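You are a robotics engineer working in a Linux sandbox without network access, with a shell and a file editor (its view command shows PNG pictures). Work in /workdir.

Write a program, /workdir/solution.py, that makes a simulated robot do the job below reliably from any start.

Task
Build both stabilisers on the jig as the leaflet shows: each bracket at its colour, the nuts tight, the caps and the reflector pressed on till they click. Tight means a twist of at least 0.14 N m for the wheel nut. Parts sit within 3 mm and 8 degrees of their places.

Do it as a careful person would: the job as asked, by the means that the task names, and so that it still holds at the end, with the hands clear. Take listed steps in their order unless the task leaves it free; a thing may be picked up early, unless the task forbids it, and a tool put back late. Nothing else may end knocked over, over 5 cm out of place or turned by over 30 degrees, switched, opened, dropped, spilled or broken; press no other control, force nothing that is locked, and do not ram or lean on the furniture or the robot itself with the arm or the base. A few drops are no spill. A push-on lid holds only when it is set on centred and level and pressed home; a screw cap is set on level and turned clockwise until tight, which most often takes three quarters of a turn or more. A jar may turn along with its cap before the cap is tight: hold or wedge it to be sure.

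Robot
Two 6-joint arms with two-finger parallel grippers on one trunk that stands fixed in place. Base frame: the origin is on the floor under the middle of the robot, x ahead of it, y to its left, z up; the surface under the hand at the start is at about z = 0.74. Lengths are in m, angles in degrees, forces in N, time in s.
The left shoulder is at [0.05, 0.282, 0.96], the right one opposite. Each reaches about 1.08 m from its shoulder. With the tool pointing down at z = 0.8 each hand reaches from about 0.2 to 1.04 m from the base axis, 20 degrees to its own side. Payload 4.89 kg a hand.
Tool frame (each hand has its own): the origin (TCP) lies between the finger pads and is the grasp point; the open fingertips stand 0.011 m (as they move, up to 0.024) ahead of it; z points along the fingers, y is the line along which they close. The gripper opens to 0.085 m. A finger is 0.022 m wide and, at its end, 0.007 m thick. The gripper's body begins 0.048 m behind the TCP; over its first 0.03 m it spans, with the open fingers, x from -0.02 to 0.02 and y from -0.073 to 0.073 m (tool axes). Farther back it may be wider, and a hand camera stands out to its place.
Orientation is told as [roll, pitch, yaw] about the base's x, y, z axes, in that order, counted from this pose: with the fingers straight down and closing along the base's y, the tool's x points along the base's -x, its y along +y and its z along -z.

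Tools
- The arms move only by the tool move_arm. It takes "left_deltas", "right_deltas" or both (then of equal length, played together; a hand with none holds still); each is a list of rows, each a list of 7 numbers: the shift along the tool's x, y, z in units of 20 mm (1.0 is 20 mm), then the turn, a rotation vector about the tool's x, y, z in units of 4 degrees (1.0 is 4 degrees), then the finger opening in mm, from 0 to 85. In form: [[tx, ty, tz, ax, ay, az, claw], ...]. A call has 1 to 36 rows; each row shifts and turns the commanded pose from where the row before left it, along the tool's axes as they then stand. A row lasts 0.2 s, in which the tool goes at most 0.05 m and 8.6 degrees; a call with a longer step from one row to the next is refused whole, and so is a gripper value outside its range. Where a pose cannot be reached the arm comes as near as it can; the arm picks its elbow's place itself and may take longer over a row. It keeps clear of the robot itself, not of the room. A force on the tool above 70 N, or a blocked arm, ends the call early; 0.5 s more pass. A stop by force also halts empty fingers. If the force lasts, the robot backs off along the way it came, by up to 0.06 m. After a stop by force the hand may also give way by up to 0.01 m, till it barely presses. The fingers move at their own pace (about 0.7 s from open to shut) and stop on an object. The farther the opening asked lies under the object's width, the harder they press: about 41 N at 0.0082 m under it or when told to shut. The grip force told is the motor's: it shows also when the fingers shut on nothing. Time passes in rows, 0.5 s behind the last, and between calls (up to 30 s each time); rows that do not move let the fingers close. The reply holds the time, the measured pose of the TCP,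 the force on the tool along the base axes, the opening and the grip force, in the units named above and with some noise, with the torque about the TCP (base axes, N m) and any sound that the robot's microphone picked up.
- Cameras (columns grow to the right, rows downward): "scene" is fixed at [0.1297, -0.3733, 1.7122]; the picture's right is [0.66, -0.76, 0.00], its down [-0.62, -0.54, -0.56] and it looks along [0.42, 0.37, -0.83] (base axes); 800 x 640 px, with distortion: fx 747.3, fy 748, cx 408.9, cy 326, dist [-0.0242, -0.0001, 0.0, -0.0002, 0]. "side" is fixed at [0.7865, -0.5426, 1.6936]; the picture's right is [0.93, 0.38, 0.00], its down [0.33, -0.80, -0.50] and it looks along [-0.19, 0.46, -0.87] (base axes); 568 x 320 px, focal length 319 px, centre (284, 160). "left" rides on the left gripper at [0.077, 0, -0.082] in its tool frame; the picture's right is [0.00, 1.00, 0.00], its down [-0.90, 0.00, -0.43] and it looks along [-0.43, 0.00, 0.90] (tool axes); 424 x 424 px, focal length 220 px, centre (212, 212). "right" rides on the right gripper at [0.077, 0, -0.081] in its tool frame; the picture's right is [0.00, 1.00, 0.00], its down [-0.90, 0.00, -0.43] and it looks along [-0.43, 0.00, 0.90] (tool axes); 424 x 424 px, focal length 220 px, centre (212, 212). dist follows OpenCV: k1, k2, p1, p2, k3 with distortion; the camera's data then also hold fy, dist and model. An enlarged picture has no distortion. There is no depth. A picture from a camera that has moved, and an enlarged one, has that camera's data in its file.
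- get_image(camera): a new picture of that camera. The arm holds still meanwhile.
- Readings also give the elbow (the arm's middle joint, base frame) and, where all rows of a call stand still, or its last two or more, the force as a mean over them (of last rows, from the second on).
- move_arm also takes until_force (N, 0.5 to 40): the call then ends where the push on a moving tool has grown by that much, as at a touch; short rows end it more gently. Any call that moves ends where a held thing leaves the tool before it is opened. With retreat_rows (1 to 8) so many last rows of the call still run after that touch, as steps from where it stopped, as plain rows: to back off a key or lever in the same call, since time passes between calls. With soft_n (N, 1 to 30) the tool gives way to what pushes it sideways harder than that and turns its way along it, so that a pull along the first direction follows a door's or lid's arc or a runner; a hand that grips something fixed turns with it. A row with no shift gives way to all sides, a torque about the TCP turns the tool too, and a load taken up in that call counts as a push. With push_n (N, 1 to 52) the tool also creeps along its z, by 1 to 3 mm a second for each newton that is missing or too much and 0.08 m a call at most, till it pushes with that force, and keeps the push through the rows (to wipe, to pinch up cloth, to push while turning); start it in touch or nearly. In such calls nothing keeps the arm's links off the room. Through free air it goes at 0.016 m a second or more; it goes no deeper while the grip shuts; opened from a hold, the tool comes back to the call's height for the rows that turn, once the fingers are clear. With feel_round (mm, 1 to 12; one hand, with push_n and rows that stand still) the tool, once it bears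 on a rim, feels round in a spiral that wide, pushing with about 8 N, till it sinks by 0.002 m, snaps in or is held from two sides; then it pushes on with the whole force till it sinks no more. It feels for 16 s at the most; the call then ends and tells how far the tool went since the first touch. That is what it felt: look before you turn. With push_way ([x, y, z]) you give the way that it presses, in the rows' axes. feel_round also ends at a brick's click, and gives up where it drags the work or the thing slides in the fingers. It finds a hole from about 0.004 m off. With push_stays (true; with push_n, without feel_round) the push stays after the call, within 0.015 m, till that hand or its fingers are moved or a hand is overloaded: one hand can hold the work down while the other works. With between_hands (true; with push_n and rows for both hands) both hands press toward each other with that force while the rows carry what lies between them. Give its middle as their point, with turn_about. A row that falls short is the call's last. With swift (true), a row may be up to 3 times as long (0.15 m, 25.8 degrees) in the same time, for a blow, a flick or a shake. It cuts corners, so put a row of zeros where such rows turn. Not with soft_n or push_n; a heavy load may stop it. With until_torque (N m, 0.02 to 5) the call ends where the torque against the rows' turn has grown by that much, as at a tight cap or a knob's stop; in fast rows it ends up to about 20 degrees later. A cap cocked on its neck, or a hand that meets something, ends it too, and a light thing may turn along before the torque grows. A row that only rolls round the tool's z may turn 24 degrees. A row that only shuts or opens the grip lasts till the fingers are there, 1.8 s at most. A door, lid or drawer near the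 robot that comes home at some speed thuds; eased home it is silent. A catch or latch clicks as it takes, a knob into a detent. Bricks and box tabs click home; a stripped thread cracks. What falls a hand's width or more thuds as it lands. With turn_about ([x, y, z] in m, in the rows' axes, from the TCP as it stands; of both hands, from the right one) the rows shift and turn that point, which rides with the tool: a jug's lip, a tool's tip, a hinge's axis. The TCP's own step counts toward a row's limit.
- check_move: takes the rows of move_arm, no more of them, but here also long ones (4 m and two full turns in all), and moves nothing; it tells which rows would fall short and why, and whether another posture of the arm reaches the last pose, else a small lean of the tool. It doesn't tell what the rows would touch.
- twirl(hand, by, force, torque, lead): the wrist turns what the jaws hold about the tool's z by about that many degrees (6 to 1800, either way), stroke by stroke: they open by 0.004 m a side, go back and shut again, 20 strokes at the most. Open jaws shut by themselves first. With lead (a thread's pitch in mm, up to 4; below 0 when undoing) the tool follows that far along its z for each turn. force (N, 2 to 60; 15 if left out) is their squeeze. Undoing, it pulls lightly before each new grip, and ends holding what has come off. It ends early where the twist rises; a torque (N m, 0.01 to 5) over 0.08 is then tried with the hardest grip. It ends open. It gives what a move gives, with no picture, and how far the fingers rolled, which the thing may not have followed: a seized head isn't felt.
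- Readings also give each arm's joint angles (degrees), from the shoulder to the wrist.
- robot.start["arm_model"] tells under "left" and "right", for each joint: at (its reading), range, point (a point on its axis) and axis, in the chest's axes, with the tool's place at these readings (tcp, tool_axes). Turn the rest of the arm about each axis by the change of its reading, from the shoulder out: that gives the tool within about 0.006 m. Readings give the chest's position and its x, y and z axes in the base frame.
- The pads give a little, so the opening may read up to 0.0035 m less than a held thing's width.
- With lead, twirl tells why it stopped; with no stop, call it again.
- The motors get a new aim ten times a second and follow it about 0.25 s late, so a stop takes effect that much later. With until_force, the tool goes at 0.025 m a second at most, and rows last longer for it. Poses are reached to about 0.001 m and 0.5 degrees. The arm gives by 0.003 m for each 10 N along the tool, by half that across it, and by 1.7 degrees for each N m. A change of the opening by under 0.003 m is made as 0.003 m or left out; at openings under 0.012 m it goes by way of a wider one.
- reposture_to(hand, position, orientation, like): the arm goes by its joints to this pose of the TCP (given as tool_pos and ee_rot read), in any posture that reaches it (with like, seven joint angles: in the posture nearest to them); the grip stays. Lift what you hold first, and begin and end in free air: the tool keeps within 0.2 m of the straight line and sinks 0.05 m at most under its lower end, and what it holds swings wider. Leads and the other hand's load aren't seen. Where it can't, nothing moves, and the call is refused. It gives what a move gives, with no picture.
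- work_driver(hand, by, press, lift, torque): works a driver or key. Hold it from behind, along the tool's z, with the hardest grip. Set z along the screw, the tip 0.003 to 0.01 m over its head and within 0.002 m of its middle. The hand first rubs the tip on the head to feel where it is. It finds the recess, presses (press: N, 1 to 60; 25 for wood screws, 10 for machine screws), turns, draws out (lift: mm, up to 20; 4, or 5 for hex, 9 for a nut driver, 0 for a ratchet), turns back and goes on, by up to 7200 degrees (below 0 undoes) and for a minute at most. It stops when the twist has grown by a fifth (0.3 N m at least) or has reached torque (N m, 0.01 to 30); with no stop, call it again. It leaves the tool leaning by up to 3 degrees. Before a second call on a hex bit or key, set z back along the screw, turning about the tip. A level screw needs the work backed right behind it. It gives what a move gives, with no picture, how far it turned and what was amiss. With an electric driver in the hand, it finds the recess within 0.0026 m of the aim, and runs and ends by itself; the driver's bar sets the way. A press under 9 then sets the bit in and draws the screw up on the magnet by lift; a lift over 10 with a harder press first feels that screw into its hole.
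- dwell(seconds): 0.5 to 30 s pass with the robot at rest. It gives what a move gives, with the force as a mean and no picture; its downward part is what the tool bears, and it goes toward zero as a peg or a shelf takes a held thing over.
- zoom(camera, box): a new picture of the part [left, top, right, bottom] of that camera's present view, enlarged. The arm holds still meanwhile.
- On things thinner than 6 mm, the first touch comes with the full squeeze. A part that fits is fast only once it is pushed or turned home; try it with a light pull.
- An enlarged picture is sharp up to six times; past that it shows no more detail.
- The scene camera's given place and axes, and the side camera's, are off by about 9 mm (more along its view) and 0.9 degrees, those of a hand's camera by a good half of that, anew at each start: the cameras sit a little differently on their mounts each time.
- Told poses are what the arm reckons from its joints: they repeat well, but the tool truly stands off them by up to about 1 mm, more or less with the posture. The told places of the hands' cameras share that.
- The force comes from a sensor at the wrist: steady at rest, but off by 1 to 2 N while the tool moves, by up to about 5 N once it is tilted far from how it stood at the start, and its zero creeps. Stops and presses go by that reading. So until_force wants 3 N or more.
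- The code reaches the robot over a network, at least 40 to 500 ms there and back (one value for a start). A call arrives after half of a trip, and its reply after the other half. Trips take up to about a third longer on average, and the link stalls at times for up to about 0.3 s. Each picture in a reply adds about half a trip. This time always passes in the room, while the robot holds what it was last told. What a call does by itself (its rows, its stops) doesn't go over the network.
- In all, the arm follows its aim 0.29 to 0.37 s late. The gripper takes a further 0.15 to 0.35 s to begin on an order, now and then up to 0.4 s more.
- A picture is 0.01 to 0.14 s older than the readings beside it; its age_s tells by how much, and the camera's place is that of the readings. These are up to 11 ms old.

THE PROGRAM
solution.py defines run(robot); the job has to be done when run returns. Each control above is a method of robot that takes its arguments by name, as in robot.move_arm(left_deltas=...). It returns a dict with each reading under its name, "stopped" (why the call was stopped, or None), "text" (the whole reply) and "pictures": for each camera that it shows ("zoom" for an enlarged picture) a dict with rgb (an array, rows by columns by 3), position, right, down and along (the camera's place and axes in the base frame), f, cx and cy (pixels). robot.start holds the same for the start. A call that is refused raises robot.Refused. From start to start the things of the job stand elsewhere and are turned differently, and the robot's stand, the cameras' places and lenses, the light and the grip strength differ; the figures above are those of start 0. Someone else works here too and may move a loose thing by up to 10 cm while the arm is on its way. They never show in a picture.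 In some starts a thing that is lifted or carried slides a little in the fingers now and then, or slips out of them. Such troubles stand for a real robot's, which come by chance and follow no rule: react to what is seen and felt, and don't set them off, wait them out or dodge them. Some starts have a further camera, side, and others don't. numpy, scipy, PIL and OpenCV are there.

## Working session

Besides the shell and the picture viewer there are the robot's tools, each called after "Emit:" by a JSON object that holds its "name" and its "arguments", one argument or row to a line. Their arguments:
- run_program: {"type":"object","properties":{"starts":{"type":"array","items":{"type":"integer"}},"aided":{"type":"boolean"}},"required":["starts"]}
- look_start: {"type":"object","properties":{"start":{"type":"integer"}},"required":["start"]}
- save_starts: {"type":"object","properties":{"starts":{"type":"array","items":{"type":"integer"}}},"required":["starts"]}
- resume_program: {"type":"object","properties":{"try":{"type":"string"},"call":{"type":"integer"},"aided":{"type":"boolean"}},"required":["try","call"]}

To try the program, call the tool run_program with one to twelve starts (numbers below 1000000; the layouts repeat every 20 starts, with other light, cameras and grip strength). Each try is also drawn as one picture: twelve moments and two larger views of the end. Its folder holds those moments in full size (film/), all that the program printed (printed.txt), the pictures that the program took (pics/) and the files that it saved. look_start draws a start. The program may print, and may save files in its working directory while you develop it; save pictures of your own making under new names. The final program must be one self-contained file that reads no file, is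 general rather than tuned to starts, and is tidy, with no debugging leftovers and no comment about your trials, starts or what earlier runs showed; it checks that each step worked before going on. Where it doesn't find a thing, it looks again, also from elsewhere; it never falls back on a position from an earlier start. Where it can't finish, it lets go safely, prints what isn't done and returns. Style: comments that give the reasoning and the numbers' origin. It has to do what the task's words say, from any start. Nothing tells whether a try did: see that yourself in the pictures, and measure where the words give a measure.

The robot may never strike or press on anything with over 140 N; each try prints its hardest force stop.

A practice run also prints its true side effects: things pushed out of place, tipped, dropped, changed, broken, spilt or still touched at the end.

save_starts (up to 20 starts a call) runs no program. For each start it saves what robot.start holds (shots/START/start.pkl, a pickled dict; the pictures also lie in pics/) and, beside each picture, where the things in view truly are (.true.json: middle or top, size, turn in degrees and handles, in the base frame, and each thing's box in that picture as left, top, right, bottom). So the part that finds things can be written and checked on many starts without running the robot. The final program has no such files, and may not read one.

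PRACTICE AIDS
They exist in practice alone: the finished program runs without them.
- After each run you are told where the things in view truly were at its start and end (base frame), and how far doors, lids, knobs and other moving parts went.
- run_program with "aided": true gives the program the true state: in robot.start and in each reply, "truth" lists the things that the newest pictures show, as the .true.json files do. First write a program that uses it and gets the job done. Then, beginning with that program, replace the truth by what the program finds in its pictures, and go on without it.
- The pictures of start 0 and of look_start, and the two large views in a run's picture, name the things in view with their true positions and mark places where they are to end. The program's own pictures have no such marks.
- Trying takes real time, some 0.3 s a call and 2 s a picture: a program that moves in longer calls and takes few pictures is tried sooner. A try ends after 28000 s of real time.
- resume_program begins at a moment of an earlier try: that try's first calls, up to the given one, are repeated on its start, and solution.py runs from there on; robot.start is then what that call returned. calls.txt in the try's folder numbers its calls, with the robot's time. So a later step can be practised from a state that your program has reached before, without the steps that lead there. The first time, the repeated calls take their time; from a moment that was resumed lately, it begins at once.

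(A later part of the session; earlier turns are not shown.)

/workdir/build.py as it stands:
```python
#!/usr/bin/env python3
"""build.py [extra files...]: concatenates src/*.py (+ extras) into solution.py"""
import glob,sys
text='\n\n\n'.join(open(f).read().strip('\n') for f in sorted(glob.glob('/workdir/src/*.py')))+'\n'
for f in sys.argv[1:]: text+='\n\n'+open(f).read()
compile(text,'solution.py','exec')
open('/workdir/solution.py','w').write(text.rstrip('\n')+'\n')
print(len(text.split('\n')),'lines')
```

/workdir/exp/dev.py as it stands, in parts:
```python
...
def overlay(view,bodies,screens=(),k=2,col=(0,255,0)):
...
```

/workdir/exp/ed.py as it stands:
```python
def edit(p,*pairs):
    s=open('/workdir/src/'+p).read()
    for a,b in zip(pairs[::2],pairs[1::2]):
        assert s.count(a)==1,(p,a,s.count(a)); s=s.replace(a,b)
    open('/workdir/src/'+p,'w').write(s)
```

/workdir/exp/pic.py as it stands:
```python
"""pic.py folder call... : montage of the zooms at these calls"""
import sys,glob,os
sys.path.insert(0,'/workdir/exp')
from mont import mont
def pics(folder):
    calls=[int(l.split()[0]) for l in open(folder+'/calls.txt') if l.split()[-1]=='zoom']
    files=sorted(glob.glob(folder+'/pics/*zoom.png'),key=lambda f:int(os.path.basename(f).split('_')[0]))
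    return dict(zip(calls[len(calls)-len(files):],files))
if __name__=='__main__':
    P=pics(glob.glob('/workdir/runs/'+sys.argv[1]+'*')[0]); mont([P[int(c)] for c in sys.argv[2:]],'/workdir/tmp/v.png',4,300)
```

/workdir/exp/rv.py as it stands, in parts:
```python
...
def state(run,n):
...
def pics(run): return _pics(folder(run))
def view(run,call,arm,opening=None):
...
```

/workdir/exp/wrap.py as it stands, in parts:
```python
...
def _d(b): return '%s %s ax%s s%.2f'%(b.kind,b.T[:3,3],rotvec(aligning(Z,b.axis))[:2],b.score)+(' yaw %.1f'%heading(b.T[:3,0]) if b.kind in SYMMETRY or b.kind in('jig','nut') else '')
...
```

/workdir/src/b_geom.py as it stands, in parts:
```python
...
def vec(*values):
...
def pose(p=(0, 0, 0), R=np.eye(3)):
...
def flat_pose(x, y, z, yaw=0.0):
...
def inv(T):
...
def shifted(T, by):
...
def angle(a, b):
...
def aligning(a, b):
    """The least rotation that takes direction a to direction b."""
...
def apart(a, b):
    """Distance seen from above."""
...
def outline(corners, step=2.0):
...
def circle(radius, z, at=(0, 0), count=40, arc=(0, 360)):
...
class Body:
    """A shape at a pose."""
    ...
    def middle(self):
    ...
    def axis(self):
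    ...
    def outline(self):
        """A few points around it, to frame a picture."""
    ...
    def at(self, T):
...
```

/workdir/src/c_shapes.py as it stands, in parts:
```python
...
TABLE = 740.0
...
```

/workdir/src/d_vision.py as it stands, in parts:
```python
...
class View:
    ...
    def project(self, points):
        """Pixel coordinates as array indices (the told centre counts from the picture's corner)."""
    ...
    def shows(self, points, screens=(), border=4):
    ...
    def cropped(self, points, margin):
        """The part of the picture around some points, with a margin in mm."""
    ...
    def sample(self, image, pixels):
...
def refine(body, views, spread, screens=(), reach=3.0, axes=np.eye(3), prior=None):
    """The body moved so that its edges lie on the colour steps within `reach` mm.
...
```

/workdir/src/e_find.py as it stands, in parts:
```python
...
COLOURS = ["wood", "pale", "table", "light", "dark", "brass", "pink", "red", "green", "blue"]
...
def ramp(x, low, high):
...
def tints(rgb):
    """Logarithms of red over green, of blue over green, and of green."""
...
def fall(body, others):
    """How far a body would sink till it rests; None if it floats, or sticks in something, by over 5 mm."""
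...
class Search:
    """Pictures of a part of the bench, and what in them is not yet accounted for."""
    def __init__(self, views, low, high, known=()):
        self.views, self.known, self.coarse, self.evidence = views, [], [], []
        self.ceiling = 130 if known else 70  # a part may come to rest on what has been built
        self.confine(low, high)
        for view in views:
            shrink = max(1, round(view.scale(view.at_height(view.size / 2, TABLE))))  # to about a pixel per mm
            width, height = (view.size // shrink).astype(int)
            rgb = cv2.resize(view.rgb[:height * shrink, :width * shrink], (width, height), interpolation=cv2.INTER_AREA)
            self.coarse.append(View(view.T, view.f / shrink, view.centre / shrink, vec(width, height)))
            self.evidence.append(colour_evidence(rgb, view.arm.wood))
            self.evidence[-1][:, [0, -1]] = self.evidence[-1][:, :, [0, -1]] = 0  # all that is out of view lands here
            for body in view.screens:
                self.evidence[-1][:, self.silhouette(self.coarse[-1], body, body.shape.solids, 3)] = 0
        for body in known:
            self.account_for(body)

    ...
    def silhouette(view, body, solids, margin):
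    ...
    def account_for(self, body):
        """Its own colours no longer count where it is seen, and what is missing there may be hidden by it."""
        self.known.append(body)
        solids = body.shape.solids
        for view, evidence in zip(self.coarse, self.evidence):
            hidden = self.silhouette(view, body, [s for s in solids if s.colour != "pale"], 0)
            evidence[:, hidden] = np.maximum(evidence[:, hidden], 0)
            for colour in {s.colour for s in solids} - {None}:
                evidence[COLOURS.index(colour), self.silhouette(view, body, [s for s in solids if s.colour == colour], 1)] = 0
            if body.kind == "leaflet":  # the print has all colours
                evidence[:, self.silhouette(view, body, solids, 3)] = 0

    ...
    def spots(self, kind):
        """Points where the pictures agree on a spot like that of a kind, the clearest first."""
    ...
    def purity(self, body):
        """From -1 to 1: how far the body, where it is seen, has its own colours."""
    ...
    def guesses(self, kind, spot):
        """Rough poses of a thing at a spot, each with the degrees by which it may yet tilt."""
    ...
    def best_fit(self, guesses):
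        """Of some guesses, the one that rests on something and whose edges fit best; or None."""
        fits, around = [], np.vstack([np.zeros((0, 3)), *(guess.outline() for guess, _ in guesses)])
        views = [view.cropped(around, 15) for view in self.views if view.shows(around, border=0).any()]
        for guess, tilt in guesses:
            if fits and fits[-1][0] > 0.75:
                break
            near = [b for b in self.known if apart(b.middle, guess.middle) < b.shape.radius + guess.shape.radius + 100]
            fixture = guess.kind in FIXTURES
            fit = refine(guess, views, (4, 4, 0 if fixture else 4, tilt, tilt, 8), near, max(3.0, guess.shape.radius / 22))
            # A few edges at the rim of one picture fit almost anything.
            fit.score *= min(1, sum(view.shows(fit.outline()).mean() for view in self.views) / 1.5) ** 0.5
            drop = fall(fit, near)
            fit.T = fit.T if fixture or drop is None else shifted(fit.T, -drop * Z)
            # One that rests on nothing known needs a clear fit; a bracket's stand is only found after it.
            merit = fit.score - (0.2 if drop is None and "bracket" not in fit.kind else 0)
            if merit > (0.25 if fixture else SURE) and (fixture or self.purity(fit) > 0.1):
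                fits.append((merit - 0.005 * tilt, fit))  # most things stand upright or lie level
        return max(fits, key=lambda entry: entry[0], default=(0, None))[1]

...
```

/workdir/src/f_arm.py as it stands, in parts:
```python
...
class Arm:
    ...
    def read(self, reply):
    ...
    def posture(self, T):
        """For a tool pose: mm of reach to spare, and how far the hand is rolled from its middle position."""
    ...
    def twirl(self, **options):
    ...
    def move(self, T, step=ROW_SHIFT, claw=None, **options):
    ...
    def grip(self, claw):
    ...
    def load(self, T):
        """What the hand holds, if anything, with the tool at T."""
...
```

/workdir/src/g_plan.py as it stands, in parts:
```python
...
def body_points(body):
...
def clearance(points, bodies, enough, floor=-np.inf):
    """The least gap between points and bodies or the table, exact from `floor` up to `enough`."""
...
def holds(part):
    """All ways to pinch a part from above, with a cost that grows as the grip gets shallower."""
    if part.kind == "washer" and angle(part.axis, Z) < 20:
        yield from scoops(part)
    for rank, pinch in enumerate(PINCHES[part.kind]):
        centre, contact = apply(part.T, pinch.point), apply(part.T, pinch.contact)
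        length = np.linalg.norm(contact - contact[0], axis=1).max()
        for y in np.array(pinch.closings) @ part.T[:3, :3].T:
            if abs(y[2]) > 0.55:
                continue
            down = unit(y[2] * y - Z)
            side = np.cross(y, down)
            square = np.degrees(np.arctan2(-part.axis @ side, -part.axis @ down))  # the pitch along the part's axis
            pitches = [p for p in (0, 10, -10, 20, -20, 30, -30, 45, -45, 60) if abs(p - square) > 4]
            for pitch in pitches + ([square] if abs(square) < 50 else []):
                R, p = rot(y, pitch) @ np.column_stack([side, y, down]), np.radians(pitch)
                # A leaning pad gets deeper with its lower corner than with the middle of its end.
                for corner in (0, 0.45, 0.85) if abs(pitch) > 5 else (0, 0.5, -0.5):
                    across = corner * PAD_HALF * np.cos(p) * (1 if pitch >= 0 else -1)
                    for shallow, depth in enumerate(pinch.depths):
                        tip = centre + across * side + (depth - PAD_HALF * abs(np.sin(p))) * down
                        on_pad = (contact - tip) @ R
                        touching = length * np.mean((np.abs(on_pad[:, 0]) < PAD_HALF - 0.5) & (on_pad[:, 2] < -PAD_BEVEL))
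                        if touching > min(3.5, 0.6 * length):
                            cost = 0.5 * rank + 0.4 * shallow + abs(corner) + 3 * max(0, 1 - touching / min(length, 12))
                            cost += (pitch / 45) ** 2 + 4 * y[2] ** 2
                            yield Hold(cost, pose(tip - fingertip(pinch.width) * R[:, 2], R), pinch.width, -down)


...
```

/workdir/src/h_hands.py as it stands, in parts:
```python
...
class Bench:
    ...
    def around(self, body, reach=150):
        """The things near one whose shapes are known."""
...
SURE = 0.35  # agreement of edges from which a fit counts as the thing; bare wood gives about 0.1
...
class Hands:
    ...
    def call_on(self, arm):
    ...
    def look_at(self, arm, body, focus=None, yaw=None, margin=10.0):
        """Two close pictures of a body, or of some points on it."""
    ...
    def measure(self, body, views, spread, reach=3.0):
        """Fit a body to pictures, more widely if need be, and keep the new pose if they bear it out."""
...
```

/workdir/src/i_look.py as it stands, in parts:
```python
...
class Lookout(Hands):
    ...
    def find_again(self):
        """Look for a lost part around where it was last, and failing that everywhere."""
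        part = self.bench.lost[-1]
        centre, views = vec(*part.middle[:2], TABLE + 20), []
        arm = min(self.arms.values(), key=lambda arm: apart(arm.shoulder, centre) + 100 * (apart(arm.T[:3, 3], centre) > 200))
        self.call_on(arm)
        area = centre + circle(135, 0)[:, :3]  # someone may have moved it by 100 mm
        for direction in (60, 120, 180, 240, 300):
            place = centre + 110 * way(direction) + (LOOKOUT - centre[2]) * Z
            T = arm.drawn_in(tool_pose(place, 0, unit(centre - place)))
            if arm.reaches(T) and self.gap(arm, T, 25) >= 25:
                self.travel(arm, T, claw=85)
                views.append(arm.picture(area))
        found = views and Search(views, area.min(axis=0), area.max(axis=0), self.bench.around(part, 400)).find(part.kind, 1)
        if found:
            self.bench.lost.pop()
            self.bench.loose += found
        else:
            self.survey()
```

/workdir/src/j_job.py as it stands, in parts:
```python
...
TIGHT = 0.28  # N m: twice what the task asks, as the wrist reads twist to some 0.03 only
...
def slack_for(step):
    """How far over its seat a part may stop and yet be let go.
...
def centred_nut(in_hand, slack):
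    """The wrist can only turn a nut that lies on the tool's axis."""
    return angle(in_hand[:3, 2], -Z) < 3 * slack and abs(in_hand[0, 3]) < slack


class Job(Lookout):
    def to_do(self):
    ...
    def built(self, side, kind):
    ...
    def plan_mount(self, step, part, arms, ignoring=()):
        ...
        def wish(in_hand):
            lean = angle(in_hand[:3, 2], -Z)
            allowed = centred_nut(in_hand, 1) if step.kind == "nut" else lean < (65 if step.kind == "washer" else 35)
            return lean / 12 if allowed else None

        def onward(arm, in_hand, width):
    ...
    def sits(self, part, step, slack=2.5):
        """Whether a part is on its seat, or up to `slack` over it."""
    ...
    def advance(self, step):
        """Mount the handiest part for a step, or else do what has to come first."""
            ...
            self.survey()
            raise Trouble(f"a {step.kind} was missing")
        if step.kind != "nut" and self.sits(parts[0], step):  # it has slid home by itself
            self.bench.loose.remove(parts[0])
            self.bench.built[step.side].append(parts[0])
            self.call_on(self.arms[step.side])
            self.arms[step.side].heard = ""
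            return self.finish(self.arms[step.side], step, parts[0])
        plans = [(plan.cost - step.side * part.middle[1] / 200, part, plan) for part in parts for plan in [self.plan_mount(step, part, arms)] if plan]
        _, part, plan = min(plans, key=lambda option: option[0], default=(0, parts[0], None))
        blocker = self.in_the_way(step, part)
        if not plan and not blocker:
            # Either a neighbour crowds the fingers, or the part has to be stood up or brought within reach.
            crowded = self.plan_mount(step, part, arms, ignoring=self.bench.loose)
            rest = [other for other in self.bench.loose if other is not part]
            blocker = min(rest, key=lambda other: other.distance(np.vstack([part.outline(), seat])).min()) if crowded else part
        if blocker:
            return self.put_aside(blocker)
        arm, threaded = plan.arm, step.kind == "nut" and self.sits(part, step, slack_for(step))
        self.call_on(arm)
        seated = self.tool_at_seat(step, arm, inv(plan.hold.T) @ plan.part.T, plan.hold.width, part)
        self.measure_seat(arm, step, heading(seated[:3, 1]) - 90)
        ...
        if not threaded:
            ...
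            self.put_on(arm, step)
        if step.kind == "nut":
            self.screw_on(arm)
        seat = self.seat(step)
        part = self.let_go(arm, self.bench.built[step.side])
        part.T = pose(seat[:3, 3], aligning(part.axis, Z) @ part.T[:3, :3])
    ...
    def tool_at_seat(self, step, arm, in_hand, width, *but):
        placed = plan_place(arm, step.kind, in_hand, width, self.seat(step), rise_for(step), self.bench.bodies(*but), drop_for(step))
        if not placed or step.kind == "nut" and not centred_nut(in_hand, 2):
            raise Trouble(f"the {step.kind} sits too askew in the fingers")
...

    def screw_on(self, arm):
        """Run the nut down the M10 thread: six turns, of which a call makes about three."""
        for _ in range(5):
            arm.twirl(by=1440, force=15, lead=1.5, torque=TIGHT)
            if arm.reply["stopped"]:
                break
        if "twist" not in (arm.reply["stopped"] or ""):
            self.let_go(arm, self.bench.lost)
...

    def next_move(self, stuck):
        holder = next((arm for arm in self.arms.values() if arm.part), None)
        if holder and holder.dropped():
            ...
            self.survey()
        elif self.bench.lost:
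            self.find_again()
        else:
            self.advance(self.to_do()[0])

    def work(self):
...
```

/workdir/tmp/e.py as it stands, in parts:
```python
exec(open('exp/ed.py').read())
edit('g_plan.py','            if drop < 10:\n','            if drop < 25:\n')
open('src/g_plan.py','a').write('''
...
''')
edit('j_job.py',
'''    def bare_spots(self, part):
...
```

```bash
cd /workdir; cat > /tmp/e1.py <<'EOF'
exec(open('exp/ed.py').read())
edit('e_find.py',
'''            # A few edges at the rim of one picture fit almost anything.
            fit.score *= min(1, sum(view.shows(fit.outline()).mean() for view in self.views) / 1.5) ** 0.5
            drop = fall(fit, near)
            fit.T = fit.T if fixture or drop is None else shifted(fit.T, -drop * Z)
            # One that rests on nothing known needs a clear fit; a bracket's stand is only found after it.
            merit = fit.score - (0.2 if drop is None and "bracket" not in fit.kind else 0)
            if merit > (0.25 if fixture else SURE) and (fixture or self.purity(fit) > 0.1):
                fits.append((merit - 0.005 * tilt, fit))  # most things stand upright or lie level
''','''            # A few edges, at the rim of one picture or peeping out from under something, fit almost anything.
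            fit.score *= min(1, sum(view.shows(fit.outline(), () if fixture else near).mean() for view in self.views) / 1.5) ** 0.5
            drop = fall(fit, near)
            fit.T = fit.T if fixture or drop is None else shifted(fit.T, -drop * Z)
            if drop is None and "bracket" not in fit.kind:  # it rests on nothing known; a bracket's stand is found later
                fit.score -= 0.2
            plausible = fixture or self.purity(fit) > 0.1 and clearance(body_points(fit), near, 0) > -4
            if plausible and fit.score > (0.25 if fixture else SURE):
                fits.append((fit.score - 0.005 * tilt, fit))  # most things stand upright or lie level
''')
edit('i_look.py','''        if found:
''','''        if found and found[0].score > 0.5:
''')
EOF
python3 /tmp/e1.py; OMP_NUM_THREADS=1 timeout 400 python3 /tmp/t.py 2>&1 | cut -c1-150; cat exp/all.sh; cat exp/d1.py | cut -c1-260; grep -h -A3 "pick nut" runs/038_start*/log.txt | grep "in hand" | cut -c1-120 | head -30
```

```text
806 [757.58   7.96 762.  ] nut [764.95   5.81 738.37] ax[0. 0.] s0.35 yaw 2.1 pur 0.89 fall 0.0 edges 0 624 clear -2.8 again 0.00
806 [641.58  23.96 748.  ] nut [645.32  20.7  740.06] ax[0. 0.] s0.62 yaw 28.2 pur 0.89 fall 0.0 edges 650 650 clear 0.0 again 0.62
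840 [639.82  19.22 748.  ] nut [645.54  20.66 739.92] ax[0. 0.] s0.66 yaw 30.7 pur 0.91 fall 0.0 edges 626 626 clear -0.1 again 0.66
857 [639.82  20.22 748.  ] nut [645.73  20.61 739.83] ax[0. 0.] s0.65 yaw 29.8 pur 0.90 fall 0.0 edges 629 629 clear -0.2 again 0.62
#!/bin/bash
cd /workdir/exp; export OMP_NUM_THREADS=1 OPENBLAS_NUM_THREADS=1
(timeout 540 python3 d1.py 0 1 2 3 4 5 6 7 8 9 > ../tmp/a.txt 2>&1 & timeout 540 python3 d1.py 10 11 12 13 14 15 16 17 18 19 > ../tmp/b.txt 2>&1; wait); cat ../tmp/a.txt ../tmp/b.txt
from sw import *
import dev
STOCK={"jig":1,"wheel":2,"leaflet":2,"board":2,"green bracket":1,"red bracket":1,"stand":2,"cap":2,"reflector":1,"bush":2,"bolt":2,"washer":4,"nut":2,"spacer":2}
def prep(n):
    V=survey_views(n)
    for s in (1,-1):
        w=commonest_tint([v for v in V if v.side==s])
        for v in V:
            if v.side==s: v.arm=type('A',(),dict(wood=w))
    return V
def detect(n,show=()):
    V=prep(n); S=Search(V,(150,-950),(1400,950)); S.tab=S.table(); S.confine(*S.tab)
    for k,c in STOCK.items():
        dev.DEBUG=k in show; t=time.time()
        f=S.find(k,c)
        if dev.DEBUG:
            print(k,len(f),'%.1fs'%(time.time()-t)); show.remove(k)
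            if not show: break
    return V,S
def report(n,S):
    bad=[]
    for k,c in STOCK.items():
        m=sum(b.kind==k for b in S.known)
        if m<c: bad.append('%s %d/%d'%(k,m,c))
    for t in truth_bodies(n,False):
        c=[b for b in S.known if b.kind==t.kind]
        if not c: continue
        b=min(c,key=lambda b:np.linalg.norm(b.middle-t.middle)); d=np.linalg.norm(b.middle-t.middle); tilt=angle(b.axis,Z)
        if t.kind in REVERSIBLE: tilt=min(tilt,180-tilt); t.tilt=min(t.tilt,180-t.tilt)
        if d>3.5 or abs(tilt-t.tilt)>6: bad.append('%s %s off %.1f tilt %.0f/%.0f'%(t.kind,t.middle.round(),d,tilt,t.tilt))
    j=[b for b in S.known if b.kind=='jig'][0]
    bad.append('tab %s %s'%(S.tab[0]-j.T[:2,3].round(),S.tab[1]-j.T[:2,3].round()))
    for b in S.known:
        if b.kind=='leaflet': bad.append('L%s%.2f'%((b.T[:2,3]-j.T[:2,3]).round(),b.score))
    bad.append('clutter %s'%[tuple(int(v) for v in b.middle[:2]-j.T[:2,3]) for b in S.clutter() if b.middle[1]-j.T[1,3]>-450])
    for b in S.known:
        if b.kind=='board' and min([apart(b.T[:3,3],x.middle) for x in truth_bodies(n,False) if x.kind=='bolt'])>5: bad.append('board variant')
    return bad
def load_det(n): return [Body(k,T,SHAPES[sh]) for k,T,sh in pickle.load(open('/workdir/tmp/det%d.pkl'%n,'rb'))]
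if __name__=='__main__':
  if not sys.argv[-1].isdigit(): detect(int(sys.argv[1]),sys.argv[2:])
  else:
    for n in map(int,sys.argv[1:]):
        t=time.time(); V,S=detect(n); print(n,'%.0fs'%(time.time()-t),report(n,S),'min',*['%s %.2f'%(b.kind,b.score) for b in sorted(S.known,key=lambda b:b.score)[:3]],flush=True)
        pickle.dump([(b.kind,b.T,[k for k,v in SHAPES.items() if v is b.shape][0]) for b in S.known],open('/workdir/tmp/det%d.pkl'%n,'wb')); del V,S
    import resource; print(resource.getrusage(resource.RUSAGE_SELF).ru_maxrss//1000,'MB')
 556 1107.5  in hand [-0.43  0.05 26.3 ] lean [ 0.18 -0.05] s0.80 moved 0.21 w 16.9
 558 1111.4  in hand [-0.47  0.05 26.39] lean [0.18 0.04] s0.77 moved 0.13 w 16.9
 588 1330.5  in hand [-1.58 -0.14 25.01] lean [-0.11  0.16] s0.74 moved 0.22 w 16.9
 590 1334.7  in hand [-1.63 -0.13 25.08] lean [-0.13  0.2 ] s0.75 moved 0.10 w 16.9
 545  754.3  in hand [-0.62  0.15 26.05] lean [0.19 0.22] s0.82 moved 0.57 w 16.8
 547  757.3  in hand [-0.7   0.18 26.1 ] lean [0.18 0.22] s0.79 moved 0.10 w 16.8
 577  957.0  in hand [-0.23  0.01 26.2 ] lean [-0.01 -0.06] s0.78 moved 0.21 w 16.8
 579  960.7  in hand [-0.32  0.01 26.27] lean [-0.02 -0.04] s0.82 moved 0.11 w 16.8
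 530 1018.6  in hand [-1.61 -0.01 25.15] lean [ 0.1  -0.12] s0.81 moved 0.60 w 17.3
 532 1022.6  in hand [-1.7  -0.   25.19] lean [ 0.1  -0.07] s0.82 moved 0.11 w 16.8
 562 1251.1  in hand [ 0.47 -0.02 26.44] lean [-0.12 -0.27] s0.79 moved 0.13 w 16.8
 564 1255.9  in hand [ 0.41  0.   26.5 ] lean [-0.14 -0.28] s0.83 moved 0.10 w 16.8
 539  743.1  in hand [-0.96 -0.06 26.6 ] lean [-0.2  0.3] s0.84 moved 0.47 w 16.8
 541  747.0  in hand [-1.   -0.06 26.64] lean [-0.2   0.27] s0.83 moved 0.07 w 16.8
 569  942.3  in hand [-0.14 -0.06 26.52] lean [ 0.28 -0.17] s0.82 moved 0.12 w 16.8
 571  945.1  in hand [-0.18 -0.04 26.56] lean [ 0.27 -0.11] s0.83 moved 0.09 w 16.8
 574  945.9  in hand [-0.64  0.01 26.24] lean [-0.1   0.08] s0.61 moved 0.76 w 16.8
 576  949.4  in hand [-0.72 -0.02 26.27] lean [-0.11  0.04] s0.77 moved 0.11 w 16.8
 802 1493.3  in hand [-0.2  -0.   25.97] lean [-0.01  0.08] s0.79 moved 0.18 w 16.8
 893 1689.2  in hand [ 0.62  0.03 25.95] lean [0.1  0.04] s0.85 moved 0.48 w 16.8
1022 1835.5  in hand [-10.9   -0.01  25.95] lean [ -0.19 -29.81] s0.66 moved 0.45 w 16.8
1047 1880.8  in hand [ 1.12  0.   27.02] lean [0.1 0.3] s0.85 moved 0.43 w 16.8
1071 1915.1  in hand [ 0.26  0.03 25.7 ] lean [-0.01  0.05] s0.86 moved 0.32 w 16.8
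1095 1950.5  in hand [ 0.81  0.01 26.42] lean [0.1  0.17] s0.85 moved 0.72 w 16.8
 517  830.1  in hand [ 0.11  0.05 25.26] lean [-0.2   0.11] s0.80 moved 0.13 w 16.9
 519  834.2  in hand [-0.49  0.08 25.05] lean [-0.2   0.09] s0.76 moved 0.65 w 16.9
 549 1039.8  in hand [ 0.15  0.04 25.94] lean [-0.21 -0.04] s0.73 moved 0.27 w 16.9
 551 1043.0  in hand [-0.59  0.03 25.69] lean [-0.2  -0.05] s0.71 moved 0.79 w 16.9
 568  849.0  in hand [ 0.01  0.1  26.03] lean [-0.11  0.03] s0.71 moved 0.24 w 16.8
 570  852.1  in hand [-0.09  0.08 26.08] lean [-0.11 -0.03] s0.74 moved 0.12 w 16.8
```

```bash
cd /workdir; cat > /tmp/e1.py <<'EOF'
exec(open('exp/ed.py').read())
edit('e_find.py',
'''            # A few edges, at the rim of one picture or peeping out from under something, fit almost anything.
            fit.score *= min(1, sum(view.shows(fit.outline(), () if fixture else near).mean() for view in self.views) / 1.5) ** 0.5
            drop = fall(fit, near)
            fit.T = fit.T if fixture or drop is None else shifted(fit.T, -drop * Z)
''','''            drop = fall(fit, near)
            fit.T = fit.T if fixture or drop is None else shifted(fit.T, -drop * Z)
            # A few edges, at the rim of one picture or peeping out from under something, fit almost anything.
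            shown = sum(view.shows(fit.outline(), () if fixture else near).mean() for view in self.views)
            fit.score *= min(1, shown / 1.5) ** 0.5
''')
edit('g_plan.py',
'''            for pitch in pitches + ([square] if abs(square) < 50 else []):
''','''            if abs(square) < 50:  # a nut is held square, or as nearly as the arm's reach allows
                pitches += [square + lean for lean in ((0, 3.5, -3.5, 7, -7) if part.kind == "nut" else [0])]
            for pitch in pitches:
''')
edit('j_job.py',
'''    """The wrist can only turn a nut that lies on the tool's axis."""
    return angle(in_hand[:3, 2], -Z) < 3 * slack and abs(in_hand[0, 3]) < slack
''','''    """The wrist can only turn a nut that lies on the tool's axis, and leans no more than the pads give."""
    return angle(in_hand[:3, 2], -Z) < 6.5 + slack and abs(in_hand[0, 3]) < slack
''',
'''            allowed = centred_nut(in_hand, 1) if step.kind == "nut" else lean < (65 if step.kind == "washer" else 35)
            return lean / 12 if allowed else None
''','''            if step.kind == "nut":
                return lean / 2 if centred_nut(in_hand, 1) else None
            return lean / 12 if lean < (65 if step.kind == "washer" else 35) else None
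''',
'''not centred_nut(in_hand, 2):''','''not centred_nut(in_hand, 2.5):''')
EOF
python3 /tmp/e1.py; OMP_NUM_THREADS=1 timeout 400 python3 /tmp/t.py 2>&1 | cut -c1-150; cat > /tmp/t2.py <<'EOF'
exec(open('exp/rv.py').read())
job=state('038_start25',1061); step=job.to_do()[0]; part=job.bench.loose[-1]
import time; t=time.time()
p=job.plan_mount(step,part,{a:0. for a in job.arms.values()}); print(time.time()-t,p.arm.name,p.cost,angle(p.hold.T[:3,2],-Z),(inv(p.hold.T)@p.part.T)[:3,3])
T=job.tool_at_seat(step,p.arm,inv(p.hold.T)@p.part.T,17,part); print(p.arm.posture(T))
EOF
OMP_NUM_THREADS=1 timeout 100 python3 /tmp/t2.py; echo '["/workdir/runs/038_start25",1061]' > tmp/resume.json; python3 build.py exp/wrap.py
```

```text
806 [641.58  23.96 748.  ] nut [645.32  20.7  740.06] ax[0. 0.] s0.62 yaw 28.2 pur 0.89 fall 0.0 edges 650 650 clear 0.0 again 0.62
840 [639.82  19.22 748.  ] nut [645.54  20.66 739.92] ax[0. 0.] s0.66 yaw 30.7 pur 0.91 fall 0.0 edges 626 626 clear -0.1 again 0.66
857 [639.82  20.22 748.  ] nut [645.73  20.61 739.83] ax[0. 0.] s0.65 yaw 29.8 pur 0.90 fall 0.0 edges 629 629 clear -0.2 again 0.62
0.31121110916137695 right 3.8605705974125994 3.499999889530725 [ 0.13  0.   26.6 ]
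(np.float64(10.77853861372978), np.float64(-1.2887998773143645))
2232 lines
```

Emit:
{"name": "resume_program", "arguments": {
  "try": "038_start25",
  "call": 1061
}}

```text
start 25: the program ran to its end; ended at 3913 s after 2004 calls; force stops 0; side effects: none; picture: runs/039_start25/film.png
truly, at the start (base frame, m): wheel bolt middle [0.674, 0.132, 0.785], turned -81.0 degrees; green-banded bracket middle [0.829, 0.32, 0.77], turned -165.0 degrees; thick spacer middle [0.859, 0.195, 0.746], turned -94.0 degrees; wheel washer middle [0.659, 0.231, 0.759], turned -81.0 degrees; brass bush middle [0.891, 0.084, 0.763], turned 38.0 degrees; stabiliser wheel middle [1.035, 0.407, 0.755], turned 131.0 degrees; wheel washer middle [0.622, 0.124, 0.759], turned -81.0 degrees; wheel bolt middle [0.779, -0.168, 0.785], turned -92.0 degrees; red-banded bracket middle [0.856, -0.232, 0.77], turned -3.0 degrees; thick spacer middle [0.851, -0.41, 0.746], turned 123.0 degrees; wheel washer middle [0.775, -0.268, 0.759], turned -92.0 degrees; brass bush middle [0.771, -0.407, 0.755], turned 81.0 degrees; stabiliser wheel middle [1.027, -0.298, 0.755], turned 63.0 degrees; wheel washer middle [0.727, -0.167, 0.759], turned -92.0 degrees; wheel nut middle [0.615, 0.174, 0.763], turned -81.0 degrees; hub cap middle [0.606, 0.308, 0.761], turned -160.0 degrees
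truly, at the end (base frame, m): wheel bolt middle [0.896, 0.115, 0.824], turned -96.0 degrees; green-banded bracket middle [0.825, 0.116, 0.778], turned -90.0 degrees; thick spacer middle [0.896, 0.115, 0.806], turned -77.0 degrees; wheel washer middle [0.896, 0.115, 0.813], turned -95.0 degrees; brass bush middle [0.896, 0.115, 0.829], turned 117.0 degrees; stabiliser wheel middle [0.896, -0.035, 0.829], turned 106.0 degrees; wheel washer middle [0.896, 0.115, 0.846], turned -88.0 degrees; wheel bolt middle [0.895, -0.035, 0.824], turned -93.0 degrees; red-banded bracket middle [0.824, -0.035, 0.778], turned -90.0 degrees; thick spacer middle [0.895, -0.035, 0.806], turned 137.0 degrees; wheel washer middle [0.895, -0.035, 0.813], turned -75.0 degrees; brass bush middle [0.896, -0.035, 0.829], turned 135.0 degrees; stabiliser wheel middle [0.895, 0.114, 0.829], turned 87.0 degrees; wheel washer middle [0.895, -0.035, 0.846], turned -81.0 degrees; wheel nut middle [0.895, -0.035, 0.853], turned -105.0 degrees; hub cap middle [0.606, 0.308, 0.761], turned -160.0 degrees
Setback: the nut didn't come tight.
Setback: the nut can't be got at.
Setback: the nut can't be got at.
Setback: the nut can't be got at.
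Setback: the nut can't be got at.
Setback: the nut can't be got at.
Setback: the nut can't be got at.
Setback: the nut can't be got at.
Setback: the nut can't be got at.
Setback: the nut can't be got at.
Setback: the nut can't be got at.
Setback: the nut can't be got at.
Setback: the nut can't be got at.
Setback: the nut can't be got at.
Setback: the nut can't be got at.
Setback: the nut can't be got at.
Setback: the nut can't be got at.
TO DO 4
```

```bash
cd /workdir; cut -c1-260 runs/039_start25/log.txt | head -40; bash exp/all.sh | cut -c1-250 | sed -e "s/'tab[^']*', //" -e "s/'L\[[^']*', //g"
```

```text
1061    0.0  == move: nut -1  [cp 1061] cpu 2 real 2085
1065 1903.0  measure bolt [893.67 -34.91 789.53] ax[0.23 0.12] s0.80 yaw -59.0 moved [-0.39  0.43  0.85] 
1069 1909.1  measure nut [546.09  21.15 739.43] ax[-0.    0.25] s0.71 yaw -89.8 moved [-0.42  0.32 -0.41] 
1069 1909.1  pick nut right cost 3.86 open 27 [544.83  20.4  766.56] tilt 4 posture [288.72  -0.23]
1075 1918.8  in hand [ 0.77  0.06 26.76] lean [-0.3   3.53] s0.84 moved 0.46 w 16.8
1075 1918.8  == put on right  [cp 1075] cpu 3 real 2104
1077 1922.4  in hand [ 0.69  0.06 26.81] lean [-0.31  3.63] s0.79 moved 0.14 w 16.8
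1082 1928.4  settle [-0.31 -0.44  0.03] -> [-0.11 -0.04 -0.17]
1083 1930.9    > move_arm {'until_force': 5.0} | stopped in row the force on the tool changed by  [] [893.1 -35.6 882.3] F [1.3, 1.7, 0.1] M [-0.12, 0.11, 0.01] 0.0168 -13.9
1083 1930.9  lowered: short 8.37 F [1.3 1.7 0.1] at [893.1 -35.6 882.3] posture [ 8.46 13.88]
1083 1930.9  == screw  [cp 1083] cpu 3 real 2131
1084 1997.1    > twirl {'hand': 'right', 'by': 1440, 'force': 15, 'lead': 1.5, 'torque': 0.28} |  ['fingers rolled: 1060.0', 'strokes: 7'] [888.6 -36.8 881.2] F [0.6, 0.7, -0.4] M [-0.06, 0.05, 0.0] 0.0272 146.1
1085 2062.0    > twirl {'hand': 'right', 'by': 1440, 'force': 15, 'lead': 1.5, 'torque': 0.28} |  ['fingers rolled: 730.0', 'strokes: 5'] [890.  -37.  881.3] F [0.7, 0.9, -0.4] M [-0.08, 0.08, -0.01] 0.026 156.1
1086 2092.3    > twirl {'hand': 'right', 'by': 1440, 'force': 15, 'lead': 1.5, 'torque': 0.28} | the grip shut the grip shut on nothing ['fingers rolled: 0.0', 'strokes: 1', 'stopped: the grip shut on nothing'] [890.2 -36.4 882.3] F [1.0, 1.2, 0.1] M [-0.16, 0
1088 2095.6  !! TROUBLE the nut didn't come tight
1088 2095.6  == move: nut -1 lost ['nut']  [cp 1088] cpu 4 real 2764
1088 2095.6  find again nut [890.81 -36.17 855.49] ax[-0.65  0.55] s0.00 yaw -83.2
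1196 2193.2  stock: short [] weak []
1196 2193.2  found nut [1193.17  493.78  743.26] ax[ 0.23 32.92] s0.71 yaw 60.9
1196 2193.2  == move: nut -1  [cp 1196] cpu 58 real 2912
1196 2193.2  put aside nut [1193.17  493.78  743.26] ax[ 0.23 32.92] s0.71 yaw 60.9
1196 2193.2  drag nut [1193.17  493.78  743.26] ax[ 0.23 32.92] s0.71 yaw 60.9
1196 2193.2  !! TROUBLE the nut can't be got at
1196 2193.2  == move: nut -1 lost ['nut']  [cp 1196] cpu 60 real 2913
1196 2193.2  find again nut [1193.17  493.78  743.26] ax[ 0.23 32.92] s0.71 yaw 60.9
1300 2289.5  stock: short [] weak []
1300 2289.5  found nut [1192.58  499.15  743.74] ax[-0.21 33.03] s0.62 yaw 70.9
1300 2289.5  == move: nut -1  [cp 1300] cpu 92 real 3036
1300 2289.5  put aside nut [1192.58  499.15  743.74] ax[-0.21 33.03] s0.62 yaw 70.9
1300 2289.5  drag nut [1192.58  499.15  743.74] ax[-0.21 33.03] s0.62 yaw 70.9
1300 2289.5  !! TROUBLE the nut can't be got at
1300 2289.5  == move: nut -1 lost ['nut']  [cp 1300] cpu 93 real 3037
1300 2289.5  find again nut [1192.58  499.15  743.74] ax[-0.21 33.03] s0.62 yaw 70.9
1404 2380.9  stock: short [] weak []
1404 2380.9  found nut [1146.82 -437.71  768.61] ax[ 0.3  32.45] s0.53 yaw -89.8
1404 2380.9  == move: nut -1  [cp 1404] cpu 126 real 3156
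1404 2380.9  put aside nut [1146.82 -437.71  768.61] ax[ 0.3  32.45] s0.53 yaw -89.8
1404 2380.9  drag nut [1146.82 -437.71  768.61] ax[ 0.3  32.45] s0.53 yaw -89.8
1404 2380.9  !! TROUBLE the nut can't be got at
1404 2380.9  == move: nut -1 lost ['nut']  [cp 1404] cpu 127 real 3157
0 27s ['clutter []'] min board 0.37 board 0.43 spacer 0.50
1 25s ['bolt [577. 238. 785.] off 5.2 tilt 0/0', 'clutter []'] min board 0.40 board 0.41 jig 0.49
2 27s ['clutter []'] min board 0.38 board 0.41 spacer 0.44
3 20s ['clutter []'] min board 0.43 board 0.44 stand 0.56
4 33s ['clutter []'] min board 0.45 jig 0.46 board 0.47
5 22s ['clutter []'] min board 0.39 board 0.41 stand 0.54
6 25s ['clutter []'] min board 0.44 board 0.45 bolt 0.52
7 21s ['clutter []'] min board 0.41 board 0.46 leaflet 0.55
8 35s ['clutter []'] min board 0.38 board 0.40 bolt 0.43
9 37s ['clutter []'] min board 0.40 board 0.41 stand 0.48
479 MB
10 32s ['clutter []'] min board 0.36 board 0.41 bolt 0.50
11 25s ['clutter []'] min board 0.41 board 0.44 jig 0.53
12 21s ['clutter []'] min board 0.42 board 0.42 bush 0.60
13 25s ['clutter []'] min board 0.41 board 0.43 bolt 0.55
14 21s ['clutter []'] min board 0.41 board 0.41 jig 0.53
15 22s ['clutter []'] min board 0.46 board 0.47 spacer 0.52
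16 24s ['clutter []'] min board 0.44 board 0.44 spacer 0.52
17 21s ['clutter []'] min board 0.33 board 0.44 jig 0.56
18 21s ['clutter []'] min board 0.40 board 0.41 bolt 0.52
19 22s ['clutter []'] min board 0.39 board 0.45 stand 0.53
501 MB
```

```bash
cd /workdir; grep -h -E "twirl|lowered" runs/038_start2[15]/log.txt | grep -B1 twirl | cut -c1-250 | sed -e "s/{'hand.*0.28}//" | head -24; sed -n '/1088/,/1100/p' runs/039_start25/calls.txt | head -14; cat > /tmp/t.py <<'EOF'
exec(open('exp/rv.py').read())
run='039_start25'
job=state(run,1088); part=job.bench.lost[-1]; P=pics(run); calls=[c for c in P if 1088<c<=1099]; print(calls)
centre=vec(*part.middle[:2],TABLE+20); area=centre+circle(135,0)[:,:3]
arm=job.arms[-1]
views=[view(run,c,arm,85) for c in calls[:5]]
S=Search(views,area.min(axis=0),area.max(axis=0),job.bench.around(part,400))
for spot in itertools.islice(S.spots('nut'),10):
    g=S.guesses('nut',spot); b=S.best_fit(g); print(spot,len(g),b and _d(b))
b=Body('nut',flat_pose(894.5,-35,848,15))
for t in (0,20,40):
    f=refine(b.at(b.T@flat_pose(0,0,0,t)),views,(4,4,4,0,0,8),S.known,3); print(_d(f),S.purity(f),fall(f,S.known),clearance(body_points(f),S.known,0),sum(v.shows(f.outline(),S.known).mean() for v in views))
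cv2.imwrite('tmp/v.png',np.hstack([cv2.resize(overlay(v.cropped(f.outline(),25),[f],S.known,k=6),(250,250)) for v in views]))
EOF
OMP_NUM_THREADS=1 timeout 400 python3 /tmp/t.py 2>&1 | cut -c1-150
```

```text
 564 1122.4  lowered: short 9.23 F [-0.2 -0.3  0.1] at [694.5 114.8 881.7] posture [203.02  -0.26]
 565 1186.4    > twirl  |  ['fingers rolled: 1050.0', 'strokes: 7'] [694.5 115.  878.4] F [-0.2, -0.4, -0.4] M [0.06, -0.02, 0.0] 0.0263 -150.5
 566 1250.7    > twirl  |  ['fingers rolled: 900.0', 'strokes: 6'] [695.2 116.  876.3] F [-0.6, -0.4, -0.1] M [0.07, -0.08, 0.0] 0.0259 -150.4
 567 1285.9    > twirl  | the twist at tthe twist at the wrist rose to the ['fingers rolled: 226.0', 'strokes: 4', 'stopped: the twist at the wrist rose to the torque asked for'] [
 596 1345.4  lowered: short 9.43 F [-1.7 -0.4  1.5] at [694.  -35.7 881.4] posture [168.48  -6.01]
 597 1409.9    > twirl  |  ['fingers rolled: 1050.0', 'strokes: 7'] [695.4 -35.6 877. ] F [-1.2, 0.1, 0.6] M [0.01, -0.19, -0.03] 0.0263 155.6
 598 1472.7    > twirl  |  ['fingers rolled: 900.0', 'strokes: 6'] [696.2 -35.4 874.2] F [-1.5, 0.5, -0.2] M [-0.07, -0.23, -0.02] 0.0263 156.0
 599 1508.5    > twirl  | the twist at tthe twist at the wrist rose to the ['fingers rolled: 226.0', 'strokes: 4', 'stopped: the twist at the wrist rose to the torque asked for'] 
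--
 582  957.6  lowered: short 9.10 F [-0.1  0.4  1.4] at [895.3 115.6 881.6] posture [20.88 -3.92]
 583 1022.2    > twirl  |  ['fingers rolled: 1050.0', 'strokes: 7'] [895.6 115.3 877.1] F [0.1, 0.1, -1.4] M [-0.01, -0.03, 0.03] 0.026 -153.5
 584 1084.1    > twirl  |  ['fingers rolled: 900.0', 'strokes: 6'] [896.1 114.8 873.7] F [0.6, -0.5, -0.2] M [0.07, 0.04, 0.01] 0.026 -153.3
 585 1119.5    > twirl  | the twist at tthe twist at the wrist rose to the ['fingers rolled: 226.0', 'strokes: 4', 'stopped: the twist at the wrist rose to the torque asked for'] [
1088 2095.6 s move_arm
1089 2097.7 s move_arm
1090 2097.8 s zoom
1091 2100.3 s move_arm
1092 2100.5 s zoom
1093 2102.0 s move_arm
1094 2102.2 s zoom
1095 2104.7 s move_arm
1096 2104.8 s zoom
1097 2106.6 s move_arm
1098 2106.8 s zoom
1099 2141.3 s move_arm
1100 2145.1 s move_arm
[1090, 1092, 1094, 1096, 1098]
[764.27   3.3  762.  ] 27 None
[756.27  75.3  748.  ] 27 None
[766.27 -28.7  818.  ] 27 None
[870.27 -14.7  748.  ] 27 None
[848.27  -6.7  818.  ] 27 None
[802.27 -16.7  748.  ] 15 None
[840.27 -28.7  860.  ] 27 None
[858.27  13.3  818.  ] 27 None
[854.27  81.3  748.  ] 0 None
[764.27  51.3  790.  ] 27 None
nut [894.92 -34.81 847.66] ax[0. 0.] s0.54 yaw -10.1 0.0 4.0 -0.6662811648985318 3.746478873239436
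nut [895.23 -34.87 847.35] ax[-0. -0.] s0.59 yaw 44.5 0.0 4.5 -0.9586975512382407 3.816901408450704
nut [895.17 -34.84 847.41] ax[0. 0.] s0.59 yaw 45.3 0.0 4.5 -0.9081170465820003 3.816901408450704
```

```bash
cd /workdir; python3 exp/pic.py 039_start25 1090 1094 1096 1098; cat > /tmp/t.py <<'EOF'
exec(open('exp/rv.py').read())
for run,cp in (('039_start25',1088),):
    job=state(run,cp); arm=job.arms[-1]; P=pics(run)
    for c in (1090,1094,1096,1098):
        v=view(run,c,arm,85); t=tints(cv2.blur(v.rgb,(2,2)))-arm.wood
        bare=np.hypot(t[...,0],t[...,1])<.08; t[...,2]-=np.median(t[...,2][bare])
        W=job.bench.built[-1][5].T; c0=W[:3,3]
        def s(pts): 
            x=v.sample(t,v.project(pts)); return np.percentile(x,[15,50,85],axis=0).T.round(2).tolist()
        print(c,'nut',s(c0+circle(7,45)[:,:3]),'washer',s(c0+circle(12,33)[:,:3]),'wheel r23',s(c0+circle(22,20)[:,:3]),'r48',s(c0+circle(48,24)[:,:3]))
EOF
OMP_NUM_THREADS=1 timeout 400 python3 /tmp/t.py 2>&1 | cut -c1-330; grep -n -A14 "def wheel_shape" src/c_shapes.py
```

```text
1090 nut [[-0.21, -0.2, -0.19], [0.27, 0.32, 0.33], [0.11, 0.27, 0.37]] washer [[-0.21, -0.2, -0.18], [0.28, 0.32, 0.34], [-0.18, -0.07, 0.24]] wheel r23 [[-0.18, -0.16, -0.15], [0.17, 0.21, 0.27], [-0.2, 0.16, 0.43]] r48 [[-0.22, -0.2, -0.17], [0.22, 0.23, 0.24], [0.44, 0.56, 0.6]]
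1094 nut [[-0.21, -0.2, -0.19], [0.27, 0.33, 0.33], [0.18, 0.32, 0.42]] washer [[-0.22, -0.2, -0.18], [0.27, 0.32, 0.35], [-0.09, 0.04, 0.23]] wheel r23 [[-0.19, -0.17, -0.16], [0.18, 0.22, 0.26], [-0.09, 0.2, 0.48]] r48 [[-0.27, -0.24, -0.21], [0.23, 0.24, 0.26], [0.52, 0.61, 0.65]]
1096 nut [[-0.21, -0.21, -0.2], [0.32, 0.33, 0.34], [0.4, 0.43, 0.46]] washer [[-0.21, -0.2, -0.18], [0.3, 0.33, 0.34], [-0.15, 0.13, 0.3]] wheel r23 [[-0.18, -0.17, -0.16], [0.19, 0.22, 0.27], [-0.08, 0.28, 0.52]] r48 [[-0.21, -0.2, -0.18], [0.23, 0.24, 0.26], [0.59, 0.66, 0.68]]
1098 nut [[-0.21, -0.2, -0.19], [0.32, 0.34, 0.34], [0.51, 0.55, 0.58]] washer [[-0.21, -0.2, -0.19], [0.3, 0.33, 0.35], [-0.11, 0.31, 0.48]] wheel r23 [[-0.19, -0.16, -0.11], [0.15, 0.21, 0.26], [-0.08, 0.2, 0.59]] r48 [[-0.26, -0.24, -0.19], [0.24, 0.25, 0.26], [0.63, 0.7, 0.72]]
40:def wheel_shape():
41-    solids = [Tube(7.8, 16, 0, 30, colour="light"), Tube(7.8, 20, 0, 22, colour="light"), Tube(20, 46, 8, 14),
42-              Tube(45.7, 51, 0, 21, colour="light"), Tube(51, 57, 0, 21, colour="dark"), Tube(51, 62.3, 4, 16.6, colour="dark")]
43-    edges = [circle(7.8, 30), circle(16, 30, count=60), circle(7.8, 0), circle(20, 0, count=60)]
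44-    for face, tread in ((21, 16.6), (0, 4)):
45-        edges += [circle(51, face, count=120), circle(45.7, face, count=60), circle(62.2, tread, count=90)]
46-    return Shape(solids, edges, [(16, 23, 29)])
47-
48-
49-def cap_shape():
50-    solids = [Tube(16, 19.5, 0, 21, colour="pink"), Tube(0, 18, 20, 24.5, colour="pink"), Tube(0, 10, 24, 27, colour="pink")]
51-    return Shape(solids, [circle(18.05, 24.5, count=60), circle(19.45, 0, count=60), circle(16.1, 0, count=60)], [(19.5, 1, 21)])
52-
53-
54-def reflector_shape():
```

View /workdir/tmp/v.png

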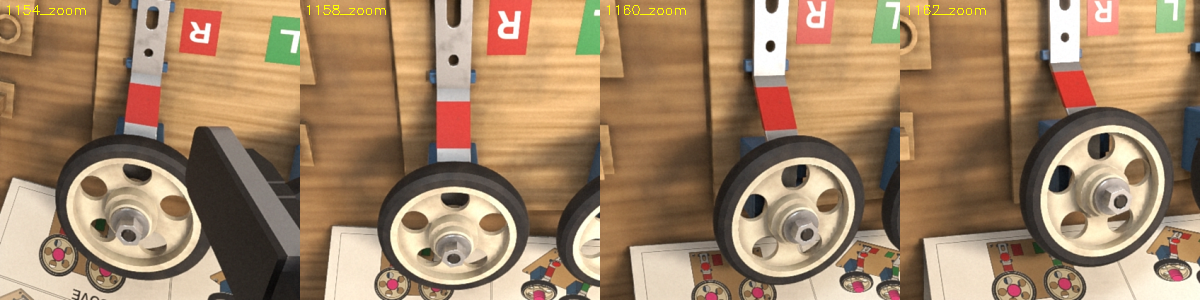

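```bash
cd /workdir; cat > /tmp/e1.py <<'EOF'
exec(open('exp/ed.py').read())
edit('e_find.py',
'''vec(width, height)))
            self.evidence.append''','''vec(width, height), rgb))
            self.evidence.append''',
'''            hidden = self.silhouette(view, body, [s for s in solids if s.colour != "pale"], 0)
''','''            hidden = self.silhouette(view, body, [s for s in solids if s.colour != "pale"], 0)
            face = hidden & (evidence[COLOURS.index("light")] > 0.5)
''',
'''            if body.kind == "leaflet":  # the print has all colours
''','''            if body.kind == "wheel" and face.any():  # steel that lies on it is bluer by 0.1 than its cream
                blue = tints(cv2.blur(view.rgb, (3, 3)))[face, 1]
                evidence[COLOURS.index("light"), face] = ramp(blue - np.median(blue), 0.04, 0.08)
            if body.kind == "leaflet":  # the print has all colours
''')
edit('j_job.py',
'''    def screw_on(self, arm):
        """Run the nut down the M10 thread: six turns, of which a call makes about three."""
        for _ in range(5):
            arm.twirl(by=1440, force=15, lead=1.5, torque=TIGHT)
            if arm.reply["stopped"]:
                break
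''','''    def screw_on(self, arm, step):
        """Run the nut down the M10 thread, some six turns of 1.5 mm.  A stretched arm drifts as it twirls,
        so after every turn and a half the open fingers are brought back around the nut."""
        start, travel = arm.T, arm.load(arm.T)[0].T[2, 3] - self.seat(step)[2, 3]
        for turns in np.arange(1.5, 15, 1.5):
            arm.twirl(by=540, force=15, lead=1.5, torque=TIGHT)
            if arm.reply["stopped"]:
                break
            around = pose(start[:3, 3] - min(1.5 * turns, travel) * Z, aligning(arm.T[:3, 2], start[:3, 2]) @ arm.T[:3, :3])
            if np.linalg.norm(around[:3, 3] - arm.T[:3, 3]) > 1.5:
                arm.move(around, 1.5, until_force=6)
''',
'''            self.screw_on(arm)
''','''            self.screw_on(arm, step)
''',
'''        plans = [(plan.cost - step.side''','''        threaded = step.kind == "nut" and self.sits(parts[0], step, slack_for(step))
        parts = parts[:1] if threaded else parts
        plans = [(plan.cost - step.side''',
'''        arm, threaded = plan.arm, step.kind == "nut" and self.sits(part, step, slack_for(step))
''','''        arm = plan.arm
''',
'''    def next_move(self, stuck):
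''','''    def found_at_seat(self, step):
        """Look for a part that was lost near its seat there, where colours don't tell it from what is under it."""
        part, seat, arm = self.bench.lost[-1], self.seat(step), self.arms[step.side]
        if part.kind != step.kind or apart(part.T[:3, 3], seat[:3, 3]) > 40:
            return False
        guesses = [part.at(shifted(seat, height * Z)) for height in (5, 0, 10)] + [part.at(part.T)]
        self.call_on(arm)
        arm.grip(arm.claw)
        views = self.look_at(arm, guesses[0])
        best = max(guesses, key=lambda guess: self.measure(guess, views, (1.5, 1.5, 3, 3, 3, 3)) * guess.score)
        if best.score > 0.55:
            self.bench.lost.pop()
            self.bench.loose.append(best)
        return best.score > 0.55

    def next_move(self, stuck):
'''.replace("        arm.grip(arm.claw)\n",""),
'''        elif self.bench.lost:
            self.find_again()
        else:
            self.advance(self.to_do()[0])
''','''        elif not self.bench.lost:
            self.advance(self.to_do()[0])
        elif not self.found_at_seat(self.to_do()[0]):
            self.find_again()
''')
EOF
python3 /tmp/e1.py; cat > /tmp/t.py <<'EOF'
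exec(open('exp/rv.py').read())
run='039_start25'
job=state(run,1088); part=job.bench.lost[-1]; P=pics(run); calls=[c for c in P if 1088<c<=1099]; print(calls)
centre=vec(*part.middle[:2],TABLE+20); area=centre+circle(135,0)[:,:3]
arm=job.arms[-1]; job.bench.built[-1].pop()
views=[view(run,c,arm,85) for c in calls[:5]]
for kind in ('nut','washer'):
  S=Search(views,area.min(axis=0),area.max(axis=0),job.bench.around(part,400))
  for spot in itertools.islice(S.spots(kind),10):
    g=S.guesses(kind,spot); b=S.best_fit(g); print(spot,len(g),b and (_d(b),S.purity(b)))
EOF
OMP_NUM_THREADS=1 timeout 400 python3 /tmp/t.py 2>&1 | cut -c1-150
```

```text
[1090, 1092, 1094, 1096, 1098]
[764.27   3.3  762.  ] 27 None
[890.27 -30.7  846.  ] 27 None
[910.27  -8.7  804.  ] 27 None
[946.27  15.3  748.  ] 27 None
[756.27  75.3  748.  ] 27 None
[766.27 -28.7  818.  ] 27 None
[924.27  13.3  762.  ] 27 None
[930.27  -8.7  776.  ] 27 None
[868.27 -14.7  748.  ] 27 None
[910.27 -30.7  818.  ] 27 None
[756.27   3.3  762.  ] 9 None
[912.27  -8.7  804.  ] 9 None
[938.27   9.3  762.  ] 9 None
[884.27 -38.7  860.  ] 9 ('washer [895.74 -33.52 845.35] ax[15.89 -5.65] s0.66', np.float64(0.7735336733633887))
[756.27  69.3  762.  ] 9 None
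[766.27 -28.7  818.  ] 2 None
[848.27 -10.7  804.  ] 9 None
[910.27 -36.7  832.  ] 9 None
[874.27 -12.7  748.  ] 9 None
[836.27 -38.7  860.  ] 9 ('washer [892.59 -37.23 854.57] ax[ 34.96 -34.05] s0.36', np.float64(0.7619433833932149))
```

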